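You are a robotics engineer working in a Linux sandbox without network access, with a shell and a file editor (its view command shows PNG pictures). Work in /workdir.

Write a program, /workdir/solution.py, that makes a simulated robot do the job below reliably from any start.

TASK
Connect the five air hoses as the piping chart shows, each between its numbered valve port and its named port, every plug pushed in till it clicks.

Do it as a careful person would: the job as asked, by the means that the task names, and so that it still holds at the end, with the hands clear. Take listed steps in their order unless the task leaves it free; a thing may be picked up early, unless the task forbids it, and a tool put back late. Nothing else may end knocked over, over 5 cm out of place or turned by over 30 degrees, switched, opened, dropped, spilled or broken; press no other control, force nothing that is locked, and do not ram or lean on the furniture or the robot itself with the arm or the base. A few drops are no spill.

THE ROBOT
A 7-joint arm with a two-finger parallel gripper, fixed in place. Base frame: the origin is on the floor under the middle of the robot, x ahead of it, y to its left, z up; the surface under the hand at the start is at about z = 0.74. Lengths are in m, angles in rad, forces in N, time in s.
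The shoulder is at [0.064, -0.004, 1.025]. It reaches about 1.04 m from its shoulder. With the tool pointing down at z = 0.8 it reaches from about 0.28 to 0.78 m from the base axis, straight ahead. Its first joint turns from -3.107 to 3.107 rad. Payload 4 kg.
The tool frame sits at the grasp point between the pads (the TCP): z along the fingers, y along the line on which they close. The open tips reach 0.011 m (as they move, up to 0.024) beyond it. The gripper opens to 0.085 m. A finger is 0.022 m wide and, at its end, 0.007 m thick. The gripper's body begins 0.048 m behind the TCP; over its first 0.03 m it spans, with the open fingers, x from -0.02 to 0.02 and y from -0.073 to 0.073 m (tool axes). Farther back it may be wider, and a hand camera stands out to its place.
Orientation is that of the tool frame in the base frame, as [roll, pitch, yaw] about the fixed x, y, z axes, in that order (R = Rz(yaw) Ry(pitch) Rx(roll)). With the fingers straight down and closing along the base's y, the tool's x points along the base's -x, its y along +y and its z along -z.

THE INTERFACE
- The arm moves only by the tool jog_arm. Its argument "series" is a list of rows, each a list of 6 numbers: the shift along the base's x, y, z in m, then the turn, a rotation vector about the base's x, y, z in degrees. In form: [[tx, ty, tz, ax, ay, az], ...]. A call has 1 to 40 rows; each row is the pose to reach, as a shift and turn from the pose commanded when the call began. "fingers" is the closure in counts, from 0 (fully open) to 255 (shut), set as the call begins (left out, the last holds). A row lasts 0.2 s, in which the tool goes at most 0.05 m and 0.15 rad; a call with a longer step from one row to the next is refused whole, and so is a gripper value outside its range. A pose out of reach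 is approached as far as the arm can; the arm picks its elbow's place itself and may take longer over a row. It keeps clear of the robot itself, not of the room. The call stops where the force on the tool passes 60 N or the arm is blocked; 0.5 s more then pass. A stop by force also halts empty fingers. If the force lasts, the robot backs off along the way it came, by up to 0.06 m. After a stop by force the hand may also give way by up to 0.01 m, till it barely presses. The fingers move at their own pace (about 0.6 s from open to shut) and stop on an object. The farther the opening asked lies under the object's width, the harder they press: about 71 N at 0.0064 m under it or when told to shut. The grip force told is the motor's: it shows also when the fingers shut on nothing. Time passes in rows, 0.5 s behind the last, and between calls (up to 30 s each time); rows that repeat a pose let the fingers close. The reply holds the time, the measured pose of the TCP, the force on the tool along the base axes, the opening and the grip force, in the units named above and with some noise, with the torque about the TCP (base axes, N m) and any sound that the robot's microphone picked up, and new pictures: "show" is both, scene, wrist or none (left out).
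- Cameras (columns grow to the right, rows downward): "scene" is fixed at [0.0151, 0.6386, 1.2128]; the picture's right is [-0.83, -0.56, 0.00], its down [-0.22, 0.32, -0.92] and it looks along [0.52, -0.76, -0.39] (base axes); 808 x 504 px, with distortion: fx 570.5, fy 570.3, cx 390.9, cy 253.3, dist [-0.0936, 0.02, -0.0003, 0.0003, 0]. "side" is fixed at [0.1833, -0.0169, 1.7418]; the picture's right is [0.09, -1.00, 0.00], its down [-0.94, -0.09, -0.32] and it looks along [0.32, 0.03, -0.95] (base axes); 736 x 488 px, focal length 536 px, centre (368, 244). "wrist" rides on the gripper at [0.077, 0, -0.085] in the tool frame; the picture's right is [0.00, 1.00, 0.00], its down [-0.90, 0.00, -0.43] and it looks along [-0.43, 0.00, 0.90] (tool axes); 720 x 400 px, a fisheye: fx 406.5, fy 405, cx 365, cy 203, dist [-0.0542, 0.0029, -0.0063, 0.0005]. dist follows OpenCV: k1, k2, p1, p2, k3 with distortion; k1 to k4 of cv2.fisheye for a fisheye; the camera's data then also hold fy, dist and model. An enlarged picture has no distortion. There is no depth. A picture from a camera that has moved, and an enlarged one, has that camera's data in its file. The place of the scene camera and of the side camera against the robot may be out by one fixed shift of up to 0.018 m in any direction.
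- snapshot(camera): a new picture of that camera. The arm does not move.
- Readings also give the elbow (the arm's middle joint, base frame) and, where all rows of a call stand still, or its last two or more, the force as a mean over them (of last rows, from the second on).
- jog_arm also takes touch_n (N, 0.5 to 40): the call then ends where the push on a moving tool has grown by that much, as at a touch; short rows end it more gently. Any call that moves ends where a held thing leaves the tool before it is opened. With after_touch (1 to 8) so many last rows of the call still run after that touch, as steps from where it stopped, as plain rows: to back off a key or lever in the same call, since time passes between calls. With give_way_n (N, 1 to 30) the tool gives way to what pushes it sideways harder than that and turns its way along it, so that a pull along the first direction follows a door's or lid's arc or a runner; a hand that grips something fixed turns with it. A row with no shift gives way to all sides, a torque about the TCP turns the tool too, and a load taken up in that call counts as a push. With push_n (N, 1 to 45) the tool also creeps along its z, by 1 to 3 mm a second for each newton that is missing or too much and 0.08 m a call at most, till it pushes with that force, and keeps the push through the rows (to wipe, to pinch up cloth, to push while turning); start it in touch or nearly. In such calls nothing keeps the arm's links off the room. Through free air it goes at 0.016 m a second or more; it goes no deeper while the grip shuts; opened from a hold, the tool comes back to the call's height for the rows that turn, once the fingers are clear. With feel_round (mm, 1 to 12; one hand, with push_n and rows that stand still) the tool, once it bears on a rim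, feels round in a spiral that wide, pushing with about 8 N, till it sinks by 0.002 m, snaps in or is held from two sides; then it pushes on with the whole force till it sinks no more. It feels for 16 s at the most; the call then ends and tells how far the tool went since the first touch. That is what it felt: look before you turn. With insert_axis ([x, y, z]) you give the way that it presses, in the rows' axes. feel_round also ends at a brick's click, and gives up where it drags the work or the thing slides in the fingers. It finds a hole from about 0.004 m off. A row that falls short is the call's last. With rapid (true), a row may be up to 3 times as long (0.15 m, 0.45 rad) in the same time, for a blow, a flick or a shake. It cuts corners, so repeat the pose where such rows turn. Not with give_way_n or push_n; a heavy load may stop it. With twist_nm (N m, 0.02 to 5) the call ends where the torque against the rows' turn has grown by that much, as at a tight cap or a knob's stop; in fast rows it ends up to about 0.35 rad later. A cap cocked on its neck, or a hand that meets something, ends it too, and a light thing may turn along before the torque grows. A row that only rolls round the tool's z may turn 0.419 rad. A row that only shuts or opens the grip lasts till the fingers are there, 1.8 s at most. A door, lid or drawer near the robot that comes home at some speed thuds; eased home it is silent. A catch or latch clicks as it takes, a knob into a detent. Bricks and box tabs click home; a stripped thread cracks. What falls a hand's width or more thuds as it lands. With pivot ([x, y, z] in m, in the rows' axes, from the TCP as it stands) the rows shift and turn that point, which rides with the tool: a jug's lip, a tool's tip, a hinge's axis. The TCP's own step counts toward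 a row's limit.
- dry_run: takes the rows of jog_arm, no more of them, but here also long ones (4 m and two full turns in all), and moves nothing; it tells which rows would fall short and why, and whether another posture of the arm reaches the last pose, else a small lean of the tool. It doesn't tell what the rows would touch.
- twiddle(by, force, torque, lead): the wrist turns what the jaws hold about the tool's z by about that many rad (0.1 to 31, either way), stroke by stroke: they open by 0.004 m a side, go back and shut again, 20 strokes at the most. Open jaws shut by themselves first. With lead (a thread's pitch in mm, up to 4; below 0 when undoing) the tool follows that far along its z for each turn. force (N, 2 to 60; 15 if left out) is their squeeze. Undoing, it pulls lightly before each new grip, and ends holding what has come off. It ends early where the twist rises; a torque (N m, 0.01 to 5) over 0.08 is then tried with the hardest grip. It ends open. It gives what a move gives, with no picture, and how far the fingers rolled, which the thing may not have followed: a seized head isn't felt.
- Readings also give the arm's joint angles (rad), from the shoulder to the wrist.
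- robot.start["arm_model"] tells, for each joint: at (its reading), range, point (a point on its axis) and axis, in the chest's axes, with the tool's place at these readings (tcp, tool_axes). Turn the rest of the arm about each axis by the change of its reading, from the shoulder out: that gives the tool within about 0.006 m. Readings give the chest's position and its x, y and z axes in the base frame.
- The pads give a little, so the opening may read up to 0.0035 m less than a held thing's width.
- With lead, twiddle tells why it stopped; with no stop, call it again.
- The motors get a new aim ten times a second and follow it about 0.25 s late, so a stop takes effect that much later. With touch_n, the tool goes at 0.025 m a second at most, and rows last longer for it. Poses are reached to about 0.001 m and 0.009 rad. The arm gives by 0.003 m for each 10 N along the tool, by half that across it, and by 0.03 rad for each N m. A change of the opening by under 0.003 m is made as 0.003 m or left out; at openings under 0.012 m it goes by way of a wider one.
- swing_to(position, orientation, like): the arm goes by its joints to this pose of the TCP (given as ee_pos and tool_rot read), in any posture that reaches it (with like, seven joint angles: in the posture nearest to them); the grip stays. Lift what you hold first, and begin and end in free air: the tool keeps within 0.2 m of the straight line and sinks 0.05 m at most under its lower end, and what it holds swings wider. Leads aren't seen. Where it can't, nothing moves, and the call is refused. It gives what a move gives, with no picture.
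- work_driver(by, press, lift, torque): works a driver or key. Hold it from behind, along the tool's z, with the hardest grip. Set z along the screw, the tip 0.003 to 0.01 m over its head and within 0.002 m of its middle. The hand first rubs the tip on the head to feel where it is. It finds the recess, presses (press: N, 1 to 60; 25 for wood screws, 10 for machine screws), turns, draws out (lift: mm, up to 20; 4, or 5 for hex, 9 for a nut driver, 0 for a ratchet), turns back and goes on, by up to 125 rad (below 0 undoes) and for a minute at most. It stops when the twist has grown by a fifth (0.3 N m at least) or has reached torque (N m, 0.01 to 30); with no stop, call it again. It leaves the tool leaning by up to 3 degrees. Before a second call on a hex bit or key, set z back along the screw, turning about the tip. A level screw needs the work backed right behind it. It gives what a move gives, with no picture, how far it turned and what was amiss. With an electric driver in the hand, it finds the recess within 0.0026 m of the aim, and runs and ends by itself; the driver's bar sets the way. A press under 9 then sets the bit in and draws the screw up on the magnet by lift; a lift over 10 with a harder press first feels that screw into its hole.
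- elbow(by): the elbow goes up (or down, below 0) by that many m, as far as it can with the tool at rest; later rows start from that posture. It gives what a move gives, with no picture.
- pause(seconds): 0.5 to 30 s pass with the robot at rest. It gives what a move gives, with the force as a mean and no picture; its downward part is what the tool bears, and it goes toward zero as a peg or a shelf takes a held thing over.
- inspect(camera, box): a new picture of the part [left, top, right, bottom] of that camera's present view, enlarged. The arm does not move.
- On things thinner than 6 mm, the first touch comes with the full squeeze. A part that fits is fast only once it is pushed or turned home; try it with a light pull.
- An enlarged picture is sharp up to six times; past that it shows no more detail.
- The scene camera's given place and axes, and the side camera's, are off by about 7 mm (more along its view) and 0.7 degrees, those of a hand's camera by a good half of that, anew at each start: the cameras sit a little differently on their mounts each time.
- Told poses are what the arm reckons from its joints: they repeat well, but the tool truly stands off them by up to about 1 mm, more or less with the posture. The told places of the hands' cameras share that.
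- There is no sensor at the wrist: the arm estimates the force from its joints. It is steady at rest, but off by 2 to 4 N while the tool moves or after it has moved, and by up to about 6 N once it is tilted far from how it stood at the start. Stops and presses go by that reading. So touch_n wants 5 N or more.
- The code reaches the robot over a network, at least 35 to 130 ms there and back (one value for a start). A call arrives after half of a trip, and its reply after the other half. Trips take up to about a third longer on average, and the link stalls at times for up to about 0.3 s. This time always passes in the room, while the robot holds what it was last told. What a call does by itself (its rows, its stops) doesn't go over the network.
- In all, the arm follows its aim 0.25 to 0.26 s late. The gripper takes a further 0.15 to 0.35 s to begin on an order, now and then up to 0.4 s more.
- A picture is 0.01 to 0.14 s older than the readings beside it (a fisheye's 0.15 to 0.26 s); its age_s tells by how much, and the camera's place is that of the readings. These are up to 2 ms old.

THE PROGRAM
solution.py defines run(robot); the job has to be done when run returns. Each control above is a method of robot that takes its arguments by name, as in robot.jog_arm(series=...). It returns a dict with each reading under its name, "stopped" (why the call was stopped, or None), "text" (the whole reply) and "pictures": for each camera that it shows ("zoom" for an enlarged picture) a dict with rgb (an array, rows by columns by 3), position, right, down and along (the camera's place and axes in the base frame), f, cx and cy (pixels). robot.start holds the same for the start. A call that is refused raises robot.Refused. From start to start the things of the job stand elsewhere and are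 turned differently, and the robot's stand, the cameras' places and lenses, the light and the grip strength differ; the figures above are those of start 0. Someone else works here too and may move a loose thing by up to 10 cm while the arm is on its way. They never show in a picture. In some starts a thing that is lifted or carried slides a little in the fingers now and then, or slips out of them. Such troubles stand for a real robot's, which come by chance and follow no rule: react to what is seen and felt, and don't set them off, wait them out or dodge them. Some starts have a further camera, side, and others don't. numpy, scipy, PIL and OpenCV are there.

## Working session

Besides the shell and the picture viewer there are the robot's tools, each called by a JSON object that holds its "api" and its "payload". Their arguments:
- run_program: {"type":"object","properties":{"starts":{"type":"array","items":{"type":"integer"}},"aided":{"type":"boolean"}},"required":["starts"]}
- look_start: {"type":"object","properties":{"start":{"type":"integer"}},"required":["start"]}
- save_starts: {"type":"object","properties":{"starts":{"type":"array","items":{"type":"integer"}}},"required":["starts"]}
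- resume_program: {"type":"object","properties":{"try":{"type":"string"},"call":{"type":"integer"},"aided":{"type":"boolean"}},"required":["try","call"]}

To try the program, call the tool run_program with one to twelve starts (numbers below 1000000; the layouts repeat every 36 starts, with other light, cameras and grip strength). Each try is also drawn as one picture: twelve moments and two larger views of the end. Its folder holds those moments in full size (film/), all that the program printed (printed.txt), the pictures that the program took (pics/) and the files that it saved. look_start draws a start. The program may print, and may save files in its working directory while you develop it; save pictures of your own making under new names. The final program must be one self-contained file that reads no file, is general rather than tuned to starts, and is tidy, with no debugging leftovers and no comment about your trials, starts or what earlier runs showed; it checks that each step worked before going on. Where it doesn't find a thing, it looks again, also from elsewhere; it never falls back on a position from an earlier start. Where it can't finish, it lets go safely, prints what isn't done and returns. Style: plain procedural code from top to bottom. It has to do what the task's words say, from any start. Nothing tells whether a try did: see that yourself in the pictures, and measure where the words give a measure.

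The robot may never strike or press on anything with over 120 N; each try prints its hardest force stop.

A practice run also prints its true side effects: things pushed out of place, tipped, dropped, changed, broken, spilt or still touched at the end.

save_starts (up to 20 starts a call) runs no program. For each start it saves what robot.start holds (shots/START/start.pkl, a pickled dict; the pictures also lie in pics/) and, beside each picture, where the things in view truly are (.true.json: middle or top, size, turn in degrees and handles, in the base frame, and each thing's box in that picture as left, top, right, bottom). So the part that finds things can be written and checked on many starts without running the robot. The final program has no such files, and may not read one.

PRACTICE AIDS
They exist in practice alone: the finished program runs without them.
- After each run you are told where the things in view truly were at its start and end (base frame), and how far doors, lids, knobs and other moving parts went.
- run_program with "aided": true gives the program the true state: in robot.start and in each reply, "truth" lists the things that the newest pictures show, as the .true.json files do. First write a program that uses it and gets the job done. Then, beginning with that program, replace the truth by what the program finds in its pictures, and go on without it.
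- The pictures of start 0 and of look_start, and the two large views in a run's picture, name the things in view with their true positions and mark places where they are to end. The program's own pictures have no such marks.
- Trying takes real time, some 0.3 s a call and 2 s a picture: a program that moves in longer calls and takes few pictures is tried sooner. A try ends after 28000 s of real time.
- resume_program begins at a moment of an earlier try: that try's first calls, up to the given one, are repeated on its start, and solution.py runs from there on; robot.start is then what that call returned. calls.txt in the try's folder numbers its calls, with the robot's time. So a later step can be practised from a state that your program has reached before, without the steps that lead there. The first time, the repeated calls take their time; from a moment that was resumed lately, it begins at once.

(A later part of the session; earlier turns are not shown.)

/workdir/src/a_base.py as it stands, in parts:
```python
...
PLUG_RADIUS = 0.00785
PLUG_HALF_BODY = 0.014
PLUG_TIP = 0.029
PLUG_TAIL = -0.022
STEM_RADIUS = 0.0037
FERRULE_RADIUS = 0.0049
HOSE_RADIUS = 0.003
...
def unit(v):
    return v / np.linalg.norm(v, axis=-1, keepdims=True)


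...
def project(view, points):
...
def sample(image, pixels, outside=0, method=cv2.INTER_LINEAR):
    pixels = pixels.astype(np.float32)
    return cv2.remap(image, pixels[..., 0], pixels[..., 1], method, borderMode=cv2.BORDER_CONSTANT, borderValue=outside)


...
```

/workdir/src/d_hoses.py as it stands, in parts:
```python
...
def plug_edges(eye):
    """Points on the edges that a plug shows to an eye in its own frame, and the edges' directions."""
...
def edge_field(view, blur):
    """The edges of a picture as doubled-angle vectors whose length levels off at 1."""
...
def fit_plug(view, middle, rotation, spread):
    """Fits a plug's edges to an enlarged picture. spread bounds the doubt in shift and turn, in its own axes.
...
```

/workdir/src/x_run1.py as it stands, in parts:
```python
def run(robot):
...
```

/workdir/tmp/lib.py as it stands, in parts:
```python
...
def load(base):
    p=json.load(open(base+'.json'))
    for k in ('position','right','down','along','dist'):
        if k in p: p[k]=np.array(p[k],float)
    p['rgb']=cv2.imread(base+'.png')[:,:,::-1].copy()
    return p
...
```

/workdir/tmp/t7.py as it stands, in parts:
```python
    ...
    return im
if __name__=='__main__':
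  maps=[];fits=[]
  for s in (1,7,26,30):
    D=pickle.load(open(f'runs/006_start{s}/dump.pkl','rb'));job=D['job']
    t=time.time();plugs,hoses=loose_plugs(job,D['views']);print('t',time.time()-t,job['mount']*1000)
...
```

View /workdir/tmp/a.png

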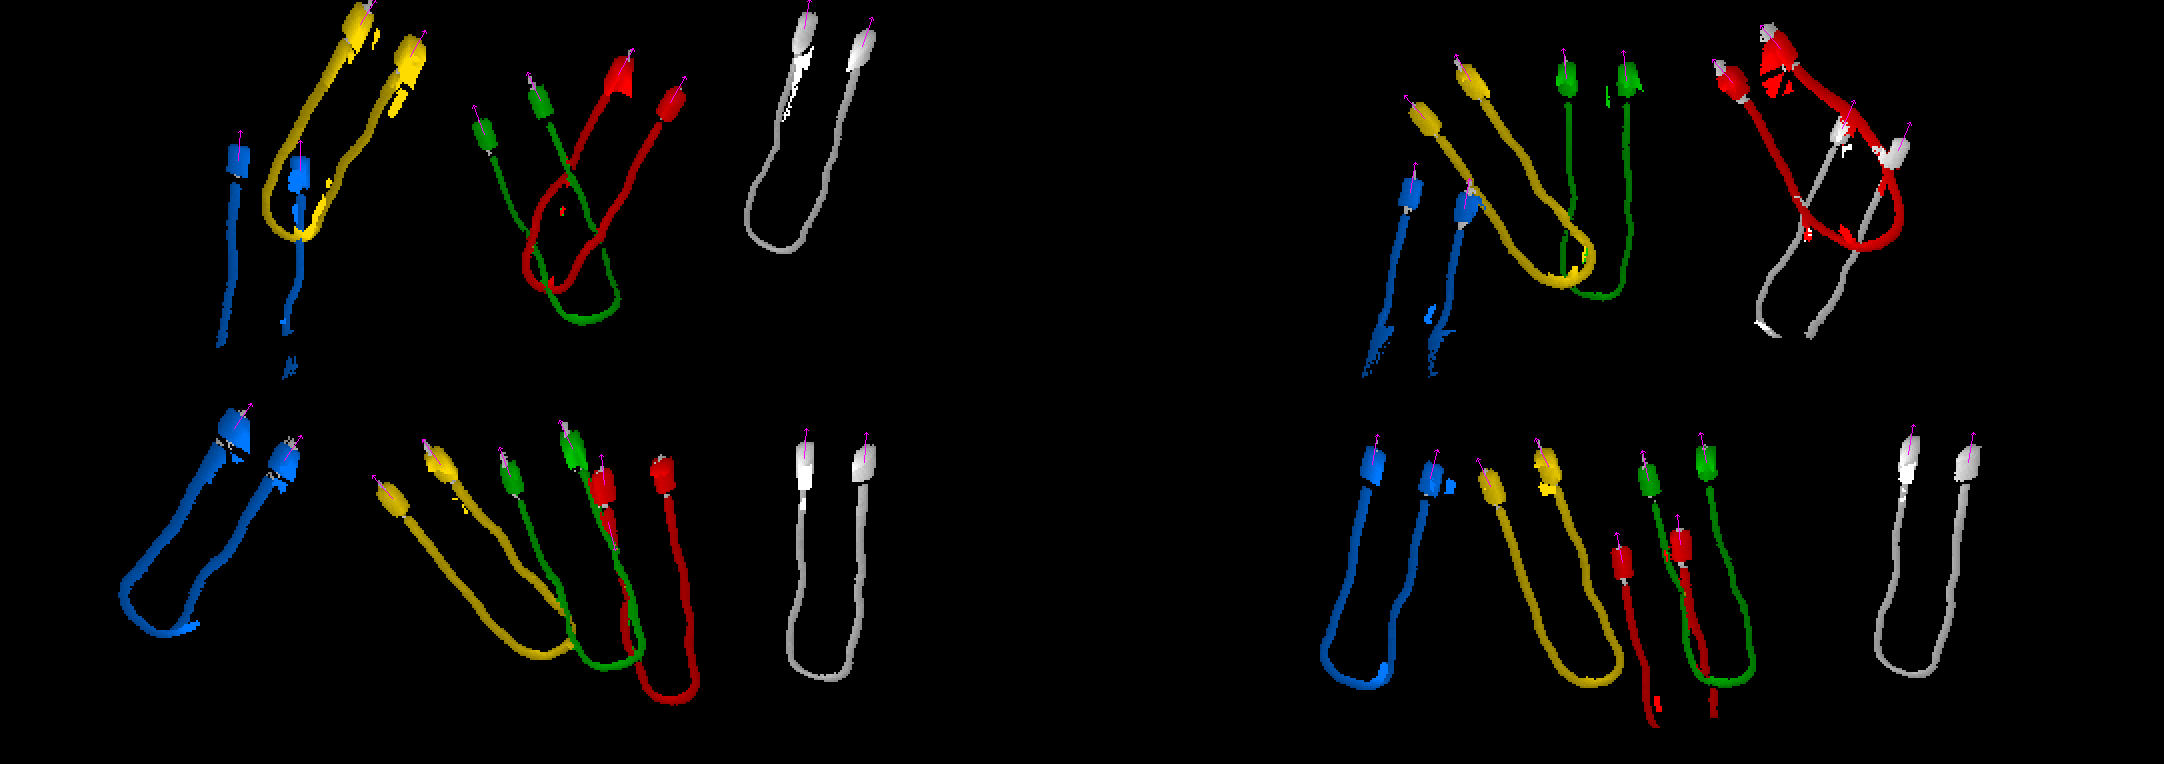

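View /workdir/tmp/b.png

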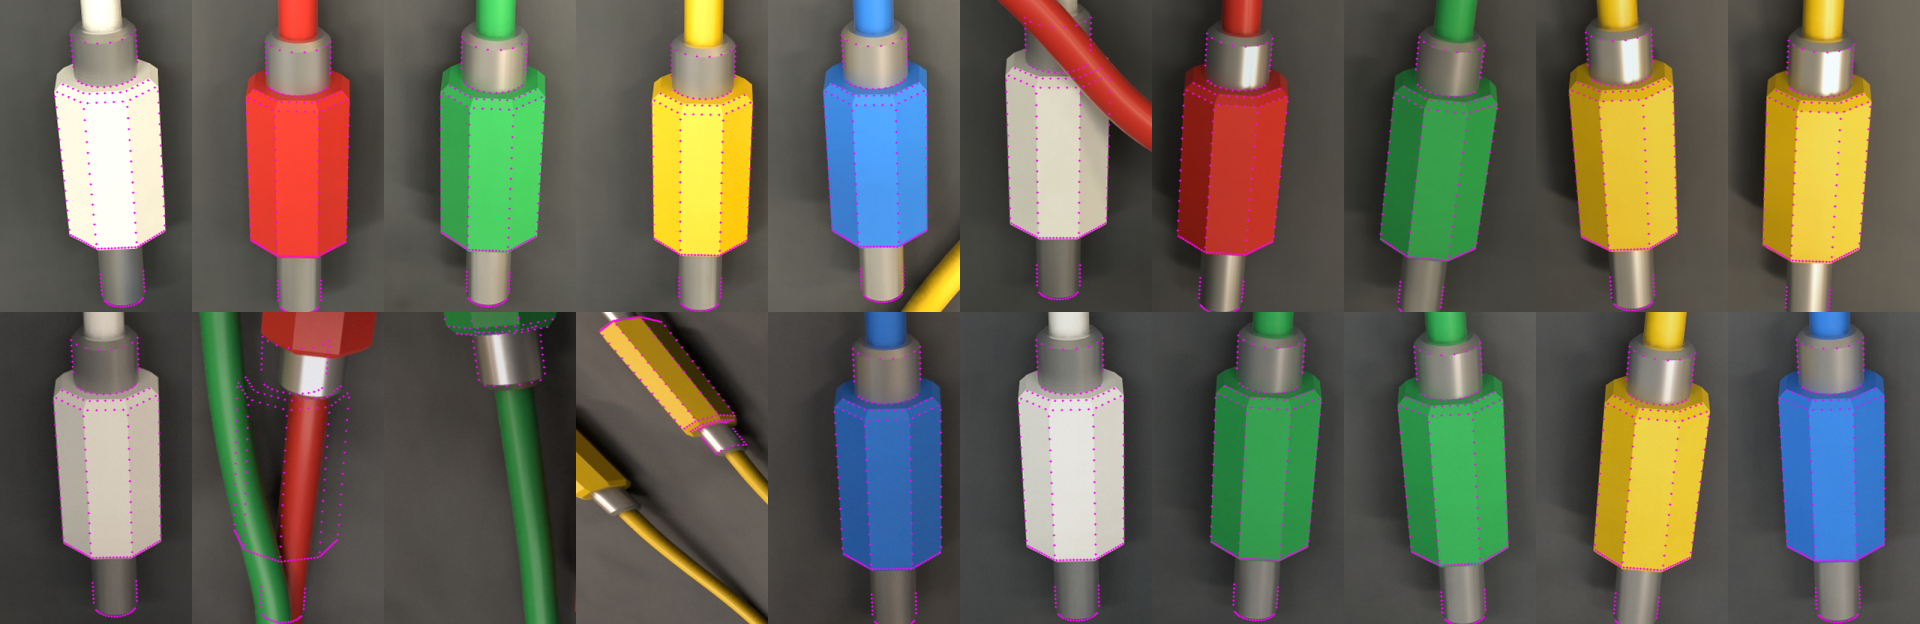

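```bash
cd /workdir; cat > tmp/t8.py <<'E'
import sys;sys.path.insert(0,'tmp')
exec(open('tmp/t7.py').read().split("if __name__")[0])
np.set_printoptions(precision=2)
PLUG_RADIUS=0.008
Z=[]
for s in (1,7,30):
    D=pickle.load(open(f'runs/006_start{s}/dump.pkl','rb'))
    for p,v in D['zs']:
        m,R,sc=fit_plug(v,p['middle'],Rotation.from_euler('z',p['yaw']),np.array([.003,.003,.002,.1,.05,.08]))
        Z.append([v,m,R,edge_field(v,1.3)])
def sc(v,m,R,F):
    P,Dd=plug_edges(R.inv().apply(v['origin']-m));w=(m+R.apply(P))[None];px=project(v,w);run=unit(project(v,w+0.001*R.apply(Dd))-px);f=sample(F,px)
    return np.maximum(f[...,0]*(run[...,1]**2-run[...,0]**2)-f[...,1]*2*run[...,0]*run[...,1],0).mean()
names=['PLUG_HALF_BODY','PLUG_TIP','PLUG_TAIL','STEM_RADIUS','FERRULE_RADIUS']
for hb in (0.0138,0.014,0.0142,0.0145):
  PLUG_HALF_BODY=hb
  for it in range(2):
    for n in names[1:]:
        x0=globals()[n];r=[]
        for d in np.arange(-1.2,1.21,0.1)/1000:
            globals()[n]=x0+d;r.append((np.mean([sc(*z) for z in Z]),x0+d))
        globals()[n]=max(r)[1]
    S=[]
    for z in Z:
        z[1],z[2],k=fit_plug(z[0],z[1],z[2],np.array([.002,.002,.004,.1,.06,.08]));S.append(k)
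  print([round(globals()[n]*1000,2) for n in names],'%.3f'%np.mean(S),'z',np.array([z[1][2]*1000-748 for z in Z]).reshape(3,5).mean(1),'pitch',np.mean([z[2].as_euler('xyz',degrees=True)[1] for z in Z]),np.std([z[2].as_euler('xyz',degrees=True)[1] for z in Z]))
E
python3 tmp/t8.py
```

```text
[13.8, np.float64(28.6), np.float64(-21.7), np.float64(3.7), np.float64(4.9)] 0.590 z [3.53 3.98 4.64] pitch 0.6524629203417007 1.0006092679793577
[14.0, np.float64(28.3), np.float64(-21.8), np.float64(3.7), np.float64(5.0)] 0.641 z [2.   2.36 3.14] pitch -0.36389636088857175 0.9317562644763753
[14.2, np.float64(28.3), np.float64(-22.0), np.float64(3.7), np.float64(5.0)] 0.631 z [0.88 0.75 1.86] pitch -0.6574798099688605 0.9425009558581647
[14.5, np.float64(28.5), np.float64(-22.4), np.float64(3.7), np.float64(5.1)] 0.597 z [-1.56 -2.47 -0.38] pitch -1.0768110285494032 1.1989421861487335
```

```bash
cd /workdir && ls src tmp runs && cat src/a_base.py
```

```text
runs:
003_start0
004_start0
004_start1
004_start14
004_start26
004_start3
004_start7
005_start0
006_start1
006_start26
006_start30
006_start7

src:
a_base.py
b_ports.py
d_hoses.py
x_run1.py
x_survey.py

tmp:
a.png
b.png
c.png
lib.py
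m.py
mont.py
stat.py
t1.py
t2.py
t3.py
t4.py
t5.py
t6.py
t7.py
t8.py
"""Connects the five air hoses as the piping chart shows.

Positions are in the bench frame: x points into the ports and is 0 at their mouths,
y runs along their row to the left, and z is the height over the floor.
"""
import functools
import itertools

import cv2
import numpy as np
from scipy import ndimage
from scipy.optimize import least_squares, linear_sum_assignment, minimize
from scipy.spatial.transform import Rotation

AHEAD, LEFT, UP = np.eye(3)
TABLE_Z = 0.74
COLOURS = ("yellow", "blue", "red", "green", "white")

# The hand
CAMERA_IN_TOOL = np.array([0.077, 0.0, -0.085])
CAMERA_VIEW_IN_TOOL = np.array([-0.43, 0.0, 0.903])
FINGER_REACH = 0.0237
FINGER_HALF_WIDTH = 0.011
FINGER_THICKNESS = 0.007
FULL_OPENING = 0.085

# A plug, along its axis from the middle of its eight-sided body
PLUG_RADIUS = 0.00785
PLUG_HALF_BODY = 0.014
PLUG_TIP = 0.029
PLUG_TAIL = -0.022
STEM_RADIUS = 0.0037
FERRULE_RADIUS = 0.0049
HOSE_RADIUS = 0.003
HOSE_LENGTH = 0.44

# The fixture
BORE_RADIUS = 0.0043
VALVE_PITCH = 0.045
BUTTON_HEIGHT = 0.111
BUTTON_SETBACK = 0.025
PORT_HEIGHT = 0.052
FACE_SETBACK = 0.012


# ---------------------------------------------------------------- geometry

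def unit(v):
    return v / np.linalg.norm(v, axis=-1, keepdims=True)


def heading(yaw):
    return np.array([np.cos(yaw), np.sin(yaw), 0.0])


def yaw_of(v):
    return np.arctan2(v[1], v[0])


def wrap(angle):
    return (angle + np.pi) % (2 * np.pi) - np.pi


def tool_rotation(yaw, lean):
    """Fingers down and pointing forward by lean, the camera behind them, facing yaw."""
    return Rotation.from_euler("yz", [np.pi - lean, yaw])


# ---------------------------------------------------------------- cameras

def view_of(job, picture, mount=None):
    """A picture of the hand's camera with its pose in the bench frame, the mount's error taken out."""
    mount = job["mount"] if mount is None else mount
    axes = Rotation.from_matrix([picture["right"], picture["down"], picture["along"]]).as_matrix()
    origin = np.array(picture["position"], float) + mount[:3] @ axes
    axes = Rotation.from_rotvec(mount[3:]).as_matrix().T @ axes
    return dict(picture, origin=job["turn"].inv().apply(origin - job["origin"]), axes=axes @ job["turn"].as_matrix())


def project(view, points):
    local = (np.asarray(points, float) - view["origin"]) @ view["axes"].T
    if view.get("model") == "fisheye":
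        across = np.hypot(local[..., 0], local[..., 1]) + 1e-12
        angle = np.minimum(np.arctan2(across, local[..., 2]), 1.3)
        scale = angle * np.polyval(np.r_[view["dist"][3::-1], 1], angle**2) / across
    else:
        scale = 1 / np.maximum(local[..., 2], 1e-4)
    return np.stack([local[..., 0] * scale * view["f"] + view["cx"],
                     local[..., 1] * scale * view.get("fy", view["f"]) + view["cy"]], -1)


def rays(view, pixels):
    pixels = np.asarray(pixels, float).reshape(-1, 2)
    flat = (pixels - [view["cx"], view["cy"]]) / [view["f"], view.get("fy", view["f"])]
    if view.get("model") == "fisheye":
        flat = cv2.fisheye.undistortPoints(flat[:, None], np.eye(3), np.array(view["dist"][:4], float))[:, 0]
    return unit(np.c_[flat, np.ones(len(flat))] @ view["axes"])


def on_plane(view, pixels, point, normal):
    way = rays(view, pixels)
    return view["origin"] + way * (((point - view["origin"]) @ normal) / (way @ normal))[:, None]


def sample(image, pixels, outside=0, method=cv2.INTER_LINEAR):
    pixels = pixels.astype(np.float32)
    return cv2.remap(image, pixels[..., 0], pixels[..., 1], method, borderMode=cv2.BORDER_CONSTANT, borderValue=outside)


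def enlarge(job, point, half):
    """An enlarged picture of the hand's camera, half pixels of the plain picture each way round a point."""
    position = job["position"] + job["rotation"].apply(CAMERA_IN_TOOL)
    axes = job["rotation"].apply([LEFT, np.cross(CAMERA_VIEW_IN_TOOL, LEFT), CAMERA_VIEW_IN_TOOL])
    lens = job["robot"].start["pictures"]["wrist"]
    pixel = project(dict(lens, origin=position + job["mount"][:3] @ axes, axes=axes), point)
    column, row = np.clip(pixel, half, np.array(lens["rgb"].shape[1::-1]) - half).astype(int).tolist()
    reply = job["robot"].inspect(camera="wrist", box=[column - half, row - half, column + half, row + half])
    return view_of(job, reply["pictures"]["zoom"])


# ---------------------------------------------------------------- moving

def take_readings(job, reply):
    to_bench = job["turn"].inv()
    job["reply"] = reply
    job["position"] = to_bench.apply(np.array(reply["ee_pos"]) - job["origin"])
    job["rotation"] = to_bench * Rotation.from_euler("xyz", reply["tool_rot"])
    job["force"] = to_bench.apply(reply.get("mean force", reply["wrist_force"]))
    job["width"] = reply["width"]
    return reply


def jog(job, shifts, turns=None, opening=None, **options):
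    """Rows of shifts and turns in the bench frame; opening is in m."""
    turns = np.zeros((len(shifts), 3)) if turns is None else turns
    rows = np.c_[job["turn"].apply(shifts), np.degrees(job["turn"].apply(turns))]
    if opening is not None:
        options["fingers"] = int(np.clip(np.interp(opening, [0, 0.008, 0.0308, 0.0348, FULL_OPENING], [255, 226, 165, 150, 0]), 0, 255))
    return take_readings(job, job["robot"].jog_arm(series=rows.tolist(), **options))


def move(job, position, rotation=None, step=0.04, **options):
    """A straight, eased move of the TCP. Tells whether it ran to its end."""
    shift = np.asarray(position) - job["position"]
    turn = np.zeros(3) if rotation is None else (rotation * job["rotation"].inv()).as_rotvec()
    count = min(int(1.5 * max(np.linalg.norm(shift) / step, np.linalg.norm(turn) / 0.13)) + 1, 38)
    part = np.linspace(0, 1, count + 1)[1:]
    part = np.r_[3 * part**2 - 2 * part**3, 1, 1][:, None]
    return jog(job, part * shift, part * turn, **options)["stopped"] is None


def set_fingers(job, opening):
    jog(job, np.zeros((4, 3)), opening=opening)


def picture_from(job, camera, yaw, lean, **options):
    """Takes the hand's camera to a place and gives its picture."""
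    rotation = tool_rotation(yaw, lean)
    move(job, camera - rotation.apply(CAMERA_IN_TOOL), rotation, show="wrist", **options)
    return job["reply"]["pictures"]["wrist"]


def picture_of(job, target, yaw, lean, distance):
    return picture_from(job, target - distance * tool_rotation(yaw, lean).apply(CAMERA_VIEW_IN_TOOL), yaw, lean)


def set_bench(job, origin, inward):
    """Moves the bench frame to this origin and direction, given in the present frame."""
    job["origin"] = job["origin"] + job["turn"].apply(origin * [1, 1, 0])
    job["turn"] = job["turn"] * Rotation.from_euler("z", yaw_of(inward))
    take_readings(job, job["reply"])


def take_working_posture(job):
    """Turns the wrist over, so that its last joint has room both ways with the camera behind the hand."""
    bearing = yaw_of(job["position"])
    for radius, height, lean in ((0.52, 1.15, 0.2), (0.5, 1.2, 0.5), (0.56, 1.25, 0.8)):
        try:
            reply = job["robot"].swing_to(position=(radius * heading(bearing) + height * UP).tolist(),
                                          orientation=tool_rotation(bearing, lean).as_euler("xyz").tolist(),
                                          like=[bearing - 0.8, 0.55, -1.1, 1.5, -2.55, -1.3, -0.7])
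        except job["robot"].Refused:
            continue
        if take_readings(job, reply)["joint angles"][5] < 0:
            return
```

```bash
cd /workdir && cat src/b_ports.py
```

```text
# ---------------------------------------------------------------- the ports

def find_buttons(view):
    """The row of five orange buttons on the valves: its middle and the way into the ports, or None."""
    hue, saturation, value = cv2.split(cv2.cvtColor(view["rgb"], cv2.COLOR_RGB2HSV))
    orange = (hue >= 5) & (hue <= 17) & (saturation > 130) & (value > 70)
    count, _, stats, middles = cv2.connectedComponentsWithStats(orange.astype(np.uint8))
    keep = [i for i in range(1, count) if 4 <= stats[i, 4] <= 150 and stats[i, 4] > 0.5 * stats[i, 2] * stats[i, 3]]
    if len(keep) < 5:
        return None
    spots = on_plane(view, middles[keep], (TABLE_Z + BUTTON_HEIGHT) * UP, UP)
    least, best = 0.005, None
    for first, last in itertools.combinations(spots, 2):
        if abs(np.linalg.norm(last - first) - 4 * VALVE_PITCH) < 0.015:
            row = np.linspace(first, last, 5)
            miss = np.linalg.norm(row[:, None] - spots, axis=2).min(1).max()
            if miss < least:
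                least, best = miss, row
    if best is None:
        return None
    inward = unit(np.cross(best[4] - best[0], UP))
    return best[2], inward * np.sign(inward @ (best[2] - view["origin"]))


def find_bench(job):
    """Looks round for the valves and puts the bench frame roughly on their ports."""
    bearing = yaw_of(job["position"])
    side = -1 if bearing > 0 else 1
    for change in (0, 0.5, 1.0, 0.25, -0.25, -0.5, -1.0):
        yaw = bearing + side * change
        found = find_buttons(view_of(job, picture_from(job, 0.38 * heading(yaw) + 1.18 * UP, yaw, 0.2, opening=FULL_OPENING)))
        if found:
            set_bench(job, found[0] - BUTTON_SETBACK * found[1], found[1])
            found = find_buttons(view_of(job, picture_of(job, (TABLE_Z + PORT_HEIGHT) * UP, 0, 0.25, 0.33))) or (BUTTON_SETBACK * AHEAD, AHEAD)
            set_bench(job, found[0] - BUTTON_SETBACK * found[1], found[1])
            return True
    return False


def face_on(view, middle, width, height, cell):
    """An upright patch across the ports as seen from straight ahead, and its points."""
    columns, rows = int(width / cell / 2), int(height / cell / 2)
    points = middle - cell * (np.arange(-columns, columns + 1)[:, None] * LEFT + np.arange(-rows, rows + 1)[:, None, None] * UP)
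    return sample(view["rgb"], project(view, points)), points


def bore_score(patch, cell):
    """How much each place of a patch looks like a dark bore within a lighter collar, up to 1."""
    reach = int(0.0068 / cell)
    radius = np.hypot(*np.mgrid[-reach:reach + 1, -reach:reach + 1]) * cell
    inside = (radius <= reach * cell).astype(np.float32)
    pattern = np.clip((radius - BORE_RADIUS) / 0.0008, -0.5, 0.5)
    pattern = (pattern - pattern[inside > 0].mean()) * inside
    pattern = (pattern / np.linalg.norm(pattern)).astype(np.float32)
    light = np.log(patch.astype(np.float32).mean(2) + 8)
    mean = cv2.filter2D(light, -1, inside / inside.sum())
    spread = cv2.filter2D(light**2, -1, inside / inside.sum()) - mean**2
    return cv2.filter2D(light, -1, pattern) / np.sqrt((np.maximum(spread, 0) + 0.01) * inside.sum())


def find_bore(view, guess, reach, least=0.72):
    """Where the bore within reach of a guess lies in the guess's plane, or None."""
    cell = 0.0002
    patch, points = face_on(view, guess, 2 * reach + 0.016, 2 * reach + 0.016, cell)
    score = bore_score(patch, cell)
    score[np.linalg.norm(points - guess, axis=2) > reach] = -1
    row, column = np.unravel_index(score.argmax(), score.shape)
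    if score[row, column] < least or score[row - 1:row + 2, column - 1:column + 2].min() < 0:
        return None
    weight = np.maximum(score - (score[row, column] - 0.05), 0)
    return np.tensordot(weight, points, 2) / weight.sum()


def shows_face(view, points):
    """Whether the view shows these points well enough from the front."""
    pixels = project(view, points)
    inside = ((pixels > 15) & (pixels < np.array(view["rgb"].shape[1::-1]) - 15)).all(-1)
    return inside & (unit(points - view["origin"]) @ AHEAD > 0.5)


def fit_mouths(job, pictures, mouths, reach):
    """Fits the ports' mouths and the error of the camera's mount to the bores in all pictures."""
    seen = []
    for picture in pictures:
        view = view_of(job, picture)
        found = {i: find_bore(view, mouths[i], reach) for i in np.flatnonzero(shows_face(view, mouths))}
        which = [i for i in found if found[i] is not None]
        seen.append((which, project(view, np.reshape([found[i] for i in which], (-1, 3)))))

    def errors(x):
        parts = [x[:3] / 0.003, x[3:6] / 0.005, (x[6:] - mouths.ravel()) / 0.02]
        for picture, (which, pixels) in zip(pictures, seen):
            parts.append((project(view_of(job, picture, x[:6]), x[6:].reshape(-1, 3)[which]) - pixels).ravel() / 0.6)
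        return np.concatenate(parts)

    fit = least_squares(errors, np.r_[job["mount"], mouths.ravel()], loss="soft_l1", f_scale=2, x_scale=0.001)
    job["mount"], mouths = fit.x[:6], fit.x[6:].reshape(-1, 3)
    weights = np.bincount(sum((which for which, _ in seen), []), minlength=len(mouths)) ** 2 + 1e-3
    slope, depth = np.polyfit(mouths[:, 1], mouths[:, 0], 1, w=weights)
    set_bench(job, depth * AHEAD, AHEAD - slope * LEFT)
    return np.c_[np.zeros(len(mouths)), mouths[:, 1], np.full(len(mouths), np.average(mouths[:, 2], weights=weights))]


def scan_for_bores(job, pictures, height):
    """The ten likeliest bores along the ports' line, from left to right, or None."""
    cell = 0.0005
    total, count = 0, 0
    for picture in pictures:
        view = view_of(job, picture)
        patch, points = face_on(view, height * UP, 0.9, 0.03, cell)
        shown = shows_face(view, points)
        total = total + shown * ndimage.maximum_filter(bore_score(patch, cell), 5)
        count = count + shown
    score = ndimage.uniform_filter(total / np.maximum(count, 2), 3)
    score = score[np.abs(points[:, 0, 2] - height) < 0.003].max(0)
    mouths = []
    for _ in range(2 * len(COLOURS)):
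        best = score.argmax()
        if score[best] < 0.55:
            return None
        mouths.append([0, points[0, best, 1], height])
        score[np.abs(points[0, :, 1] - points[0, best, 1]) < 0.03] = -1
    return np.array(sorted(mouths, key=lambda mouth: -mouth[1]))


def find_ports(job, nudge):
    """Looks at the fixture from several sides. Gives the ten mouths (or None) and the pictures."""
    looks = ((0.2, -0.4, 0.35, 0.25), (0.24, 0, 0.45, 0.22), (0.2, 0.45, 0.3, 0.25), (0, 0.45, 0.3, 0.24), (0, 0, 0.55, 0.21),
             (-0.02, -0.45, 0.3, 0.24), (-0.2, -0.45, 0.3, 0.26), (-0.25, 0, 0.45, 0.22), (-0.22, 0.4, 0.35, 0.26))
    height = TABLE_Z + PORT_HEIGHT
    pictures = [picture_of(job, (side + nudge) * LEFT + height * UP, yaw, lean + abs(nudge), distance) for side, yaw, lean, distance in looks]
    valves = height * UP + VALVE_PITCH * np.arange(-2, 3)[:, None] * LEFT
    valves = fit_mouths(job, pictures, fit_mouths(job, pictures, valves, 0.012), 0.004)
    mouths = scan_for_bores(job, pictures, valves[0, 2])
    return (None if mouths is None else fit_mouths(job, pictures, mouths, 0.004)), pictures
```

```bash
cd /workdir && cat src/d_hoses.py src/x_run1.py; cat tmp/t7.py tmp/m.py
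```

```text
# ---------------------------------------------------------------- the hoses

HUES = {"yellow": (36, 66), "blue": (200, 232), "red": (-18, 18), "green": (115, 155)}
NOTHING, UNSEEN = 5, 6
CELL = 0.002
GRID_X = np.arange(-0.38, 0.0001, CELL)
GRID_Y = np.arange(-0.54, 0.5401, CELL)
GRID_Z = TABLE_Z + np.arange(0.002, 0.07, 0.003)


def colour_labels(view):
    """For each pixel the number of its hose's colour, NOTHING on the bare table, UNSEEN where that is hidden."""
    height, width = view["rgb"].shape[:2]
    columns, rows = np.meshgrid(np.arange(width), np.arange(height))
    spots = on_plane(view, np.dstack([columns, rows]), TABLE_Z * UP, UP).reshape(height, width, 3)
    rgb = cv2.GaussianBlur(view["rgb"], (0, 0), 0.6)
    fingers = (rows > 0.58 * height) & (np.abs(columns - view["cx"]) > 0.14 * width)
    table = np.median(rgb[(spots[..., 0] > -0.25) & (spots[..., 0] < 0) & (np.abs(spots[..., 1]) < 0.4) & ~fingers], 0)
    hue, saturation, value = cv2.split(cv2.cvtColor((rgb / table).astype(np.float32), cv2.COLOR_RGB2HSV))
    hue = (hue + 30) % 360 - 30
    around = cv2.medianBlur(np.clip(50 * value, 0, 255).astype(np.uint8), 51) / 50
    labels = np.where(fingers | (around > 1.4), UNSEEN, NOTHING).astype(np.uint8)
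    labels[(value > 1.85 * np.maximum(around, 0.7)) & (saturation < 0.3) & (around <= 1.4)] = COLOURS.index("white")
    for colour, (low, high) in HUES.items():
        labels[(hue > low) & (hue < high) & (saturation > 0.42) & (value > 0.6)] = COLOURS.index(colour)
    labels[(spots[..., 0] > FACE_SETBACK - 0.002) & (np.abs(spots[..., 1]) < 0.42)] = UNSEEN
    return labels


def carve_hoses(views):
    """For each colour, the cells of the grid (z, x, y) that the views agree on."""
    filled = np.zeros((len(COLOURS), len(GRID_Z), len(GRID_X), len(GRID_Y)), bool)
    labels = [colour_labels(view) for view in views]
    bare = [cv2.erode((label == NOTHING).astype(np.uint8), np.ones((3, 3))) for label in labels]
    for level, z in enumerate(GRID_Z):
        points = np.stack(np.broadcast_arrays(GRID_X[:, None], GRID_Y, z), -1)
        pixels = [project(view, points) for view in views]
        seen = np.array([sample(label, at, UNSEEN, cv2.INTER_NEAREST) for label, at in zip(labels, pixels)])
        empty = np.any([sample(mask, at, 0, cv2.INTER_NEAREST) for mask, at in zip(bare, pixels)], 0)
        for number in range(len(COLOURS)):
            votes = (seen == number).sum(0)
            filled[number, level] = ~empty & (votes >= 2) & (2 * votes >= (seen != UNSEEN).sum(0))
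    return filled


def plug_patterns():
    """A plug and the start of its hose from above, for each direction in steps of 5 degrees."""
    x, y = np.mgrid[-24:25, -24:25] * CELL
    for yaw in np.radians(np.arange(-180, 180, 5)):
        along, across = x * np.cos(yaw) + y * np.sin(yaw), np.abs(y * np.cos(yaw) - x * np.sin(yaw))
        body = np.clip(np.minimum(PLUG_HALF_BODY - np.abs(along), PLUG_RADIUS - across) / CELL + 0.5, 0, 1)
        rim = np.clip(np.minimum(0.02 - np.abs(along), 0.014 - across) / CELL + 0.5, 0, 1) * (1 - body)
        rim = rim * ((across > 0.004) | (np.abs(along) < PLUG_HALF_BODY))
        tail = (along > -0.046) & (along < -0.03) & (across < 0.009)
        nose = (along < 0.046) & (along > 0.03) & (across < 0.009)
        yield yaw, (body / body.sum() - rim / rim.sum()).astype(np.float32), (tail / tail.sum() - nose / nose.sum()).astype(np.float32)


def find_plugs(filled, others):
    """The plugs among the cells of one colour, the likeliest first; others are the cells of other colours."""
    thick = ndimage.uniform_filter(filled.astype(np.float32), (3, 5, 5), mode="nearest")
    plugs = []
    for _ in range(6):
        level, row, column = np.unravel_index(thick.argmax(), thick.shape)
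        if thick[level, row, column] < 0.6:
            break
        thick[:, max(row - 8, 0):row + 9, max(column - 8, 0):column + 9] = 0
        own, other = (np.pad(cells, ((0, 0), (32, 32), (32, 32)))[:, row:row + 65, column:column + 65] for cells in (filled, others))
        amount = ndimage.uniform_filter1d(own[:, 24:41, 24:41].sum((1, 2)).astype(float), 3, mode="nearest")
        ample = np.flatnonzero(amount > 0.8 * amount.max())
        z = max(GRID_Z[ample].mean(), TABLE_Z + PLUG_RADIUS)
        layer = own[np.abs(GRID_Z - z) < 0.005].mean(0).astype(np.float32)
        layer = np.maximum(layer, 0.5 * other[GRID_Z > z].any(0) * ndimage.binary_dilation(layer > 0.5, iterations=3), dtype=np.float32)
        best = None
        for yaw, shape, direction in plug_patterns():
            fit = cv2.matchTemplate(layer, shape, cv2.TM_CCORR)
            score = fit + 0.5 * cv2.matchTemplate(own.any(0).astype(np.float32), direction, cv2.TM_CCORR)
            i, j = np.unravel_index(score.argmax(), score.shape)
            if best is None or score[i, j] > best["score"]:
                middle = np.array([GRID_X[row] + (i - 8) * CELL, GRID_Y[column] + (j - 8) * CELL, z])
                best = {"middle": middle, "yaw": yaw, "score": score[i, j], "fit": fit[i, j]}
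        if best["fit"] > 0.55 and all(np.linalg.norm(best["middle"] - plug["middle"]) > 0.015 for plug in plugs):
            plugs.append(best)
    return sorted(plugs, key=lambda plug: -plug["score"])


def loose_plugs(job, views):
    """The plugs that are in no port, and the points of each hose."""
    filled = carve_hoses(views)
    plugs, hoses = [], {}
    for number, colour in enumerate(COLOURS):
        level, row, column = np.nonzero(filled[number])
        hoses[colour] = np.c_[GRID_X[row], GRID_Y[column], GRID_Z[level]]
        found = find_plugs(filled[number], np.delete(filled, number, 0).any(0))
        found = [dict(plug, colour=colour) for plug in found if plug["middle"][0] < -0.045 or plug["middle"][2] < TABLE_Z + 0.03]
        plugs += found[:len(free_ports(job, colour))]
    return plugs, hoses


def free_ports(job, colour):
    return [port for port in job["chart"][colour] if port not in job["connected"]]


def look_over(job, nudge):
    """Four pictures from above the hoses; nudge shifts the places from which they are taken."""
    places = [(-0.27, 0.27, -0.08), (-0.19, 0.09, -0.25), (-0.29, -0.09, -0.05), (-0.19, -0.27, -0.25)]
    if job["position"][1] < 0:
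        places.reverse()
    return [view_of(job, picture_from(job, np.array([x + nudge[0], y + nudge[1], TABLE_Z + 0.40]), 0, lean, opening=FULL_OPENING))
            for x, y, lean in places]


# ---------------------------------------------------------------- one plug, closely

def plug_edges(eye):
    """Points on the edges that a plug shows to an eye in its own frame, and the edges' directions."""
    bevel = 0.001
    ring = PLUG_HALF_BODY - bevel
    normals = np.array([[0, np.cos(a), np.sin(a)] for a in np.arange(8) * np.pi / 4])
    corners = unit(normals + np.roll(normals, 1, 0)) / np.cos(np.pi / 8)
    facing = normals @ eye - PLUG_RADIUS > 0.15 * np.linalg.norm(eye)
    lines = []
    for i in range(8):
        corner, following = corners[i], corners[(i + 1) % 8]
        if facing[i] or facing[i - 1]:
            lines.append((PLUG_RADIUS * corner - ring * AHEAD, PLUG_RADIUS * corner + ring * AHEAD, 14))
        if facing[i]:
            for along, radius, count in ((ring, PLUG_RADIUS, 12), (-ring, PLUG_RADIUS, 5), (-PLUG_HALF_BODY, PLUG_RADIUS - bevel, 5)):
                lines.append((radius * corner + along * AHEAD, radius * following + along * AHEAD, count))
    near = unit(eye * [0, 1, 1])
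    side = np.cross(AHEAD, near)
    for sign in (-1, 1):
        lines.append((sign * STEM_RADIUS * side + 0.023 * AHEAD, sign * STEM_RADIUS * side + (PLUG_TIP - bevel) * AHEAD, 6))
        lines.append((sign * FERRULE_RADIUS * side - 0.015 * AHEAD, sign * FERRULE_RADIUS * side + (PLUG_TAIL + bevel) * AHEAD, 7))
    arc = np.array([np.cos(a) * near + np.sin(a) * side for a in np.linspace(-1.2, 1.2, 7)])
    for along, radius, count in ((PLUG_TIP - bevel, STEM_RADIUS, 3), (-PLUG_HALF_BODY, FERRULE_RADIUS, 2), (PLUG_TAIL + bevel, FERRULE_RADIUS, 1)):
        lines += [(radius * a + along * AHEAD, radius * b + along * AHEAD, count) for a, b in zip(arc, arc[1:])]
    points = [a + (b - a) * (k + 0.5) / count for a, b, count in lines for k in range(count)]
    return np.array(points), np.array([unit(b - a) for a, b, count in lines for _ in range(count)])


def edge_field(view, blur):
    """The edges of a picture as doubled-angle vectors whose length levels off at 1."""
    light = cv2.GaussianBlur(np.log(view["rgb"].astype(np.float32) + 12), (0, 0), blur)
    dx, dy = (cv2.Sobel(light, cv2.CV_32F, *order, scale=blur / 8) for order in ((1, 0), (0, 1)))
    field = np.dstack([(dx**2 - dy**2).mean(2), (2 * dx * dy).mean(2)])
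    strength = np.sqrt((dx**2 + dy**2).mean(2))[..., None] + 1e-6
    return (field / strength / (strength + 0.04)).astype(np.float32)


def fit_plug(view, middle, rotation, spread):
    """Fits a plug's edges to an enlarged picture. spread bounds the doubt in shift and turn, in its own axes.

    Gives its middle, its rotation and how well it fits, up to 1.
    """
    points, directions = plug_edges(rotation.inv().apply(view["origin"] - middle))
    pixel_size = np.linalg.norm(view["origin"] - middle) / view["f"]

    def scores(changes, field):
        turns = (rotation * Rotation.from_rotvec(changes[:, 3:])).as_matrix().transpose(0, 2, 1)
        world = points @ turns + (middle + rotation.apply(changes[:, :3]))[:, None]
        pixels = project(view, world)
        run = unit(project(view, world + 0.001 * directions @ turns) - pixels)
        found = sample(field, pixels)
        match = found[..., 0] * (run[..., 1]**2 - run[..., 0]**2) - found[..., 1] * 2 * run[..., 0] * run[..., 1]
        return np.maximum(match, 0).mean(1) - 0.004 * ((changes / spread)**2).sum(1)

    dice = np.random.default_rng(0)
    tries = dice.normal(size=(4000, 6)) * spread
    for blur in (0.0006, 0.0004, 0.00025, 0.00014):
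        field = edge_field(view, max(blur / pixel_size, 1))
        for _ in range(5):
            score = scores(tries, field)
            best = tries[np.argsort(-score)[:60]]
            tries = np.r_[best, best[dice.integers(20, size=700)] + 0.6 * dice.multivariate_normal(np.zeros(6), np.cov(best.T), 700)
                          + dice.normal(size=(700, 6)) * np.minimum(spread, blur * np.repeat([0.3, 20], 3))]
    return middle + rotation.apply(best[0, :3]), rotation * Rotation.from_rotvec(best[0, 3:]), score.max()

def run(robot):
    np.set_printoptions(precision=4, suppress=True, linewidth=200)
    job = {"robot": robot, "origin": np.zeros(3), "turn": Rotation.identity(), "mount": np.zeros(6), "connected": []}
    take_readings(job, robot.start)
    take_working_posture(job)
    find_bench(job)
    mouths, pics = find_ports(job, 0)
    job["ports"] = dict(zip("BACK PUSH 1 2 3 4 5 CLOSE OPEN SEAT".split(), mouths))
    job["chart"] = {"yellow": ("1", "BACK"), "blue": ("2", "PUSH"), "red": ("3", "OPEN"), "green": ("4", "CLOSE"), "white": ("5", "SEAT")}
    ch = [picture_from(job, np.array([-0.15, 0, 1.15]), 0, 0.6)]
    views = look_over(job, (0, 0))
    truth = job["reply"].get("truth")
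    plugs, hoses = loose_plugs(job, views)
    zs = []
    for p in sorted(plugs, key=lambda p: p["middle"][1])[::2]:
        R = tool_rotation(p["yaw"], 0.17)
        move(job, p["middle"] + 0.1 * UP, R, opening=0.04)
        zs.append((p, enlarge(job, p["middle"], 70)))
    import pickle
    j = {k: v for k, v in job.items() if k not in ("robot", "reply")}
    pickle.dump(dict(job=j, views=views, zs=zs, pics=pics, chart=ch, truth=robot.start.get("truth")), open("dump.pkl", "wb"))
    print(len(plugs), job["origin"], mouths[0], job["reply"]["joint angles"])
import sys,glob,time,json,pickle
exec(''.join(open('src/'+f).read() for f in ('a_base.py','b_ports.py','d_hoses.py')))
np.set_printoptions(precision=1,suppress=True,linewidth=200)
BGR={'yellow':(0,220,255),'blue':(255,120,0),'red':(0,0,255),'green':(0,200,0),'white':(255,255,255)}
def draw_map(hoses,plugs):
    im=np.zeros((len(GRID_X)*2,len(GRID_Y)*2,3),np.uint8)
    px=lambda p:(int((GRID_Y[-1]-p[1])/CELL*2),int((GRID_X[-1]-p[0])/CELL*2))
    A=sorted([(p[2],px(p),c) for c,P in hoses.items() for p in P])
    for z,q,c in A: cv2.rectangle(im,q,(q[0]+1,q[1]+1),tuple(k*min(1,0.5+(z-0.74)*12) for k in BGR[c]),-1)
    for p in plugs: cv2.arrowedLine(im,px(p['middle']),px(p['middle']+0.03*heading(p['yaw'])),(255,0,255),1)
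    return im
def draw_fit(v,m,R):
    im=v['rgb'][:,:,::-1].copy()
    P,D=plug_edges(R.inv().apply(v['origin']-m))
    for q in project(v,m+R.apply(P)): cv2.circle(im,tuple(np.round(q*4).astype(int)),5,(255,0,255),-1,cv2.LINE_AA,2)
    return im
if __name__=='__main__':
  maps=[];fits=[]
  for s in (1,7,26,30):
    D=pickle.load(open(f'runs/006_start{s}/dump.pkl','rb'));job=D['job']
    t=time.time();plugs,hoses=loose_plugs(job,D['views']);print('t',time.time()-t,job['mount']*1000)
    T=[(job['turn'].inv().apply(np.array(x['centre'])-job['origin']),np.radians(x['yaw']+90)-job['turn'].as_rotvec()[2]) for x in D['truth'] if 'plug' in x['name']]
    def err(m,y):
        c=m+0.0035*heading(y);k=min(T,key=lambda t:np.linalg.norm(t[0]-c));return (c-k[0])*1000,np.round(np.degrees(wrap(y-k[1])))
    E=[np.r_[err(p['middle'],p['yaw'])[0],err(p['middle'],p['yaw'])[1],p['fit']*10,p['score']*10] for p in plugs];print(np.array(E).T)
    maps.append(draw_map(hoses,plugs))
    for p,v in D['zs']:
        t=time.time();m,R,sc=fit_plug(v,p['middle'],Rotation.from_euler('z',p['yaw']),np.array([.003,.003,.002,.1,.05,.08]))
        print(p['colour'],*err(m,yaw_of(R.apply(AHEAD))),R.as_euler('xyz',degrees=True)[:2],'%.2f %.1fs'%(sc,time.time()-t))
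        fits.append(cv2.resize(draw_fit(v,m,R)[100:620,200:520],None,fx=.6,fy=.6,interpolation=cv2.INTER_AREA))
  cv2.imwrite('tmp/a.png',np.vstack([np.hstack(maps[:2]),np.hstack(maps[2:])]))
  cv2.imwrite('tmp/b.png',np.vstack([np.hstack(fits[:10]),np.hstack(fits[10:])]))
import sys,cv2,numpy as np
# m.py out cols width files...
out,cols,w=sys.argv[1],int(sys.argv[2]),int(sys.argv[3])
ims=[]
for f in sys.argv[4:]:
    im=cv2.imread(f); s=w/im.shape[1]
    im=cv2.resize(im,None,fx=s,fy=s,interpolation=cv2.INTER_AREA if s<1 else cv2.INTER_CUBIC)
    im=cv2.resize(im,(w,im.shape[0]))
    cv2.putText(im,f.split('/')[-1][:-4],(5,18),0,0.55,(255,0,255),2); ims.append(im)
h=max(i.shape[0] for i in ims)
ims=[np.vstack([i,np.zeros((h-i.shape[0],w,3),np.uint8)]) for i in ims]
while len(ims)%cols: ims.append(ims[0]*0)
cv2.imwrite(out,np.vstack([np.hstack(ims[i:i+cols]) for i in range(0,len(ims),cols)]))
```

```bash
cd /workdir && sed -i 's/^PLUG_RADIUS = .*/PLUG_RADIUS = 0.008/; s/^PLUG_HALF_BODY = .*/PLUG_HALF_BODY = 0.0141/; s/^PLUG_TIP = .*/PLUG_TIP = 0.0283/; s/^PLUG_TAIL = .*/PLUG_TAIL = -0.0219/; s/^FERRULE_RADIUS = .*/FERRULE_RADIUS = 0.005/' src/a_base.py && python - <<'E'
import pickle,cv2,numpy as np
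ims=[]
for s in (1,7,26,30):
    D=pickle.load(open(f'runs/006_start{s}/dump.pkl','rb'))
    ims.append(D['chart'][0]['rgb'][:,:,::-1])
cv2.imwrite('tmp/a.png',np.vstack([np.hstack(ims[:2]),np.hstack(ims[2:])]))
E
```

```text
(no output)
```

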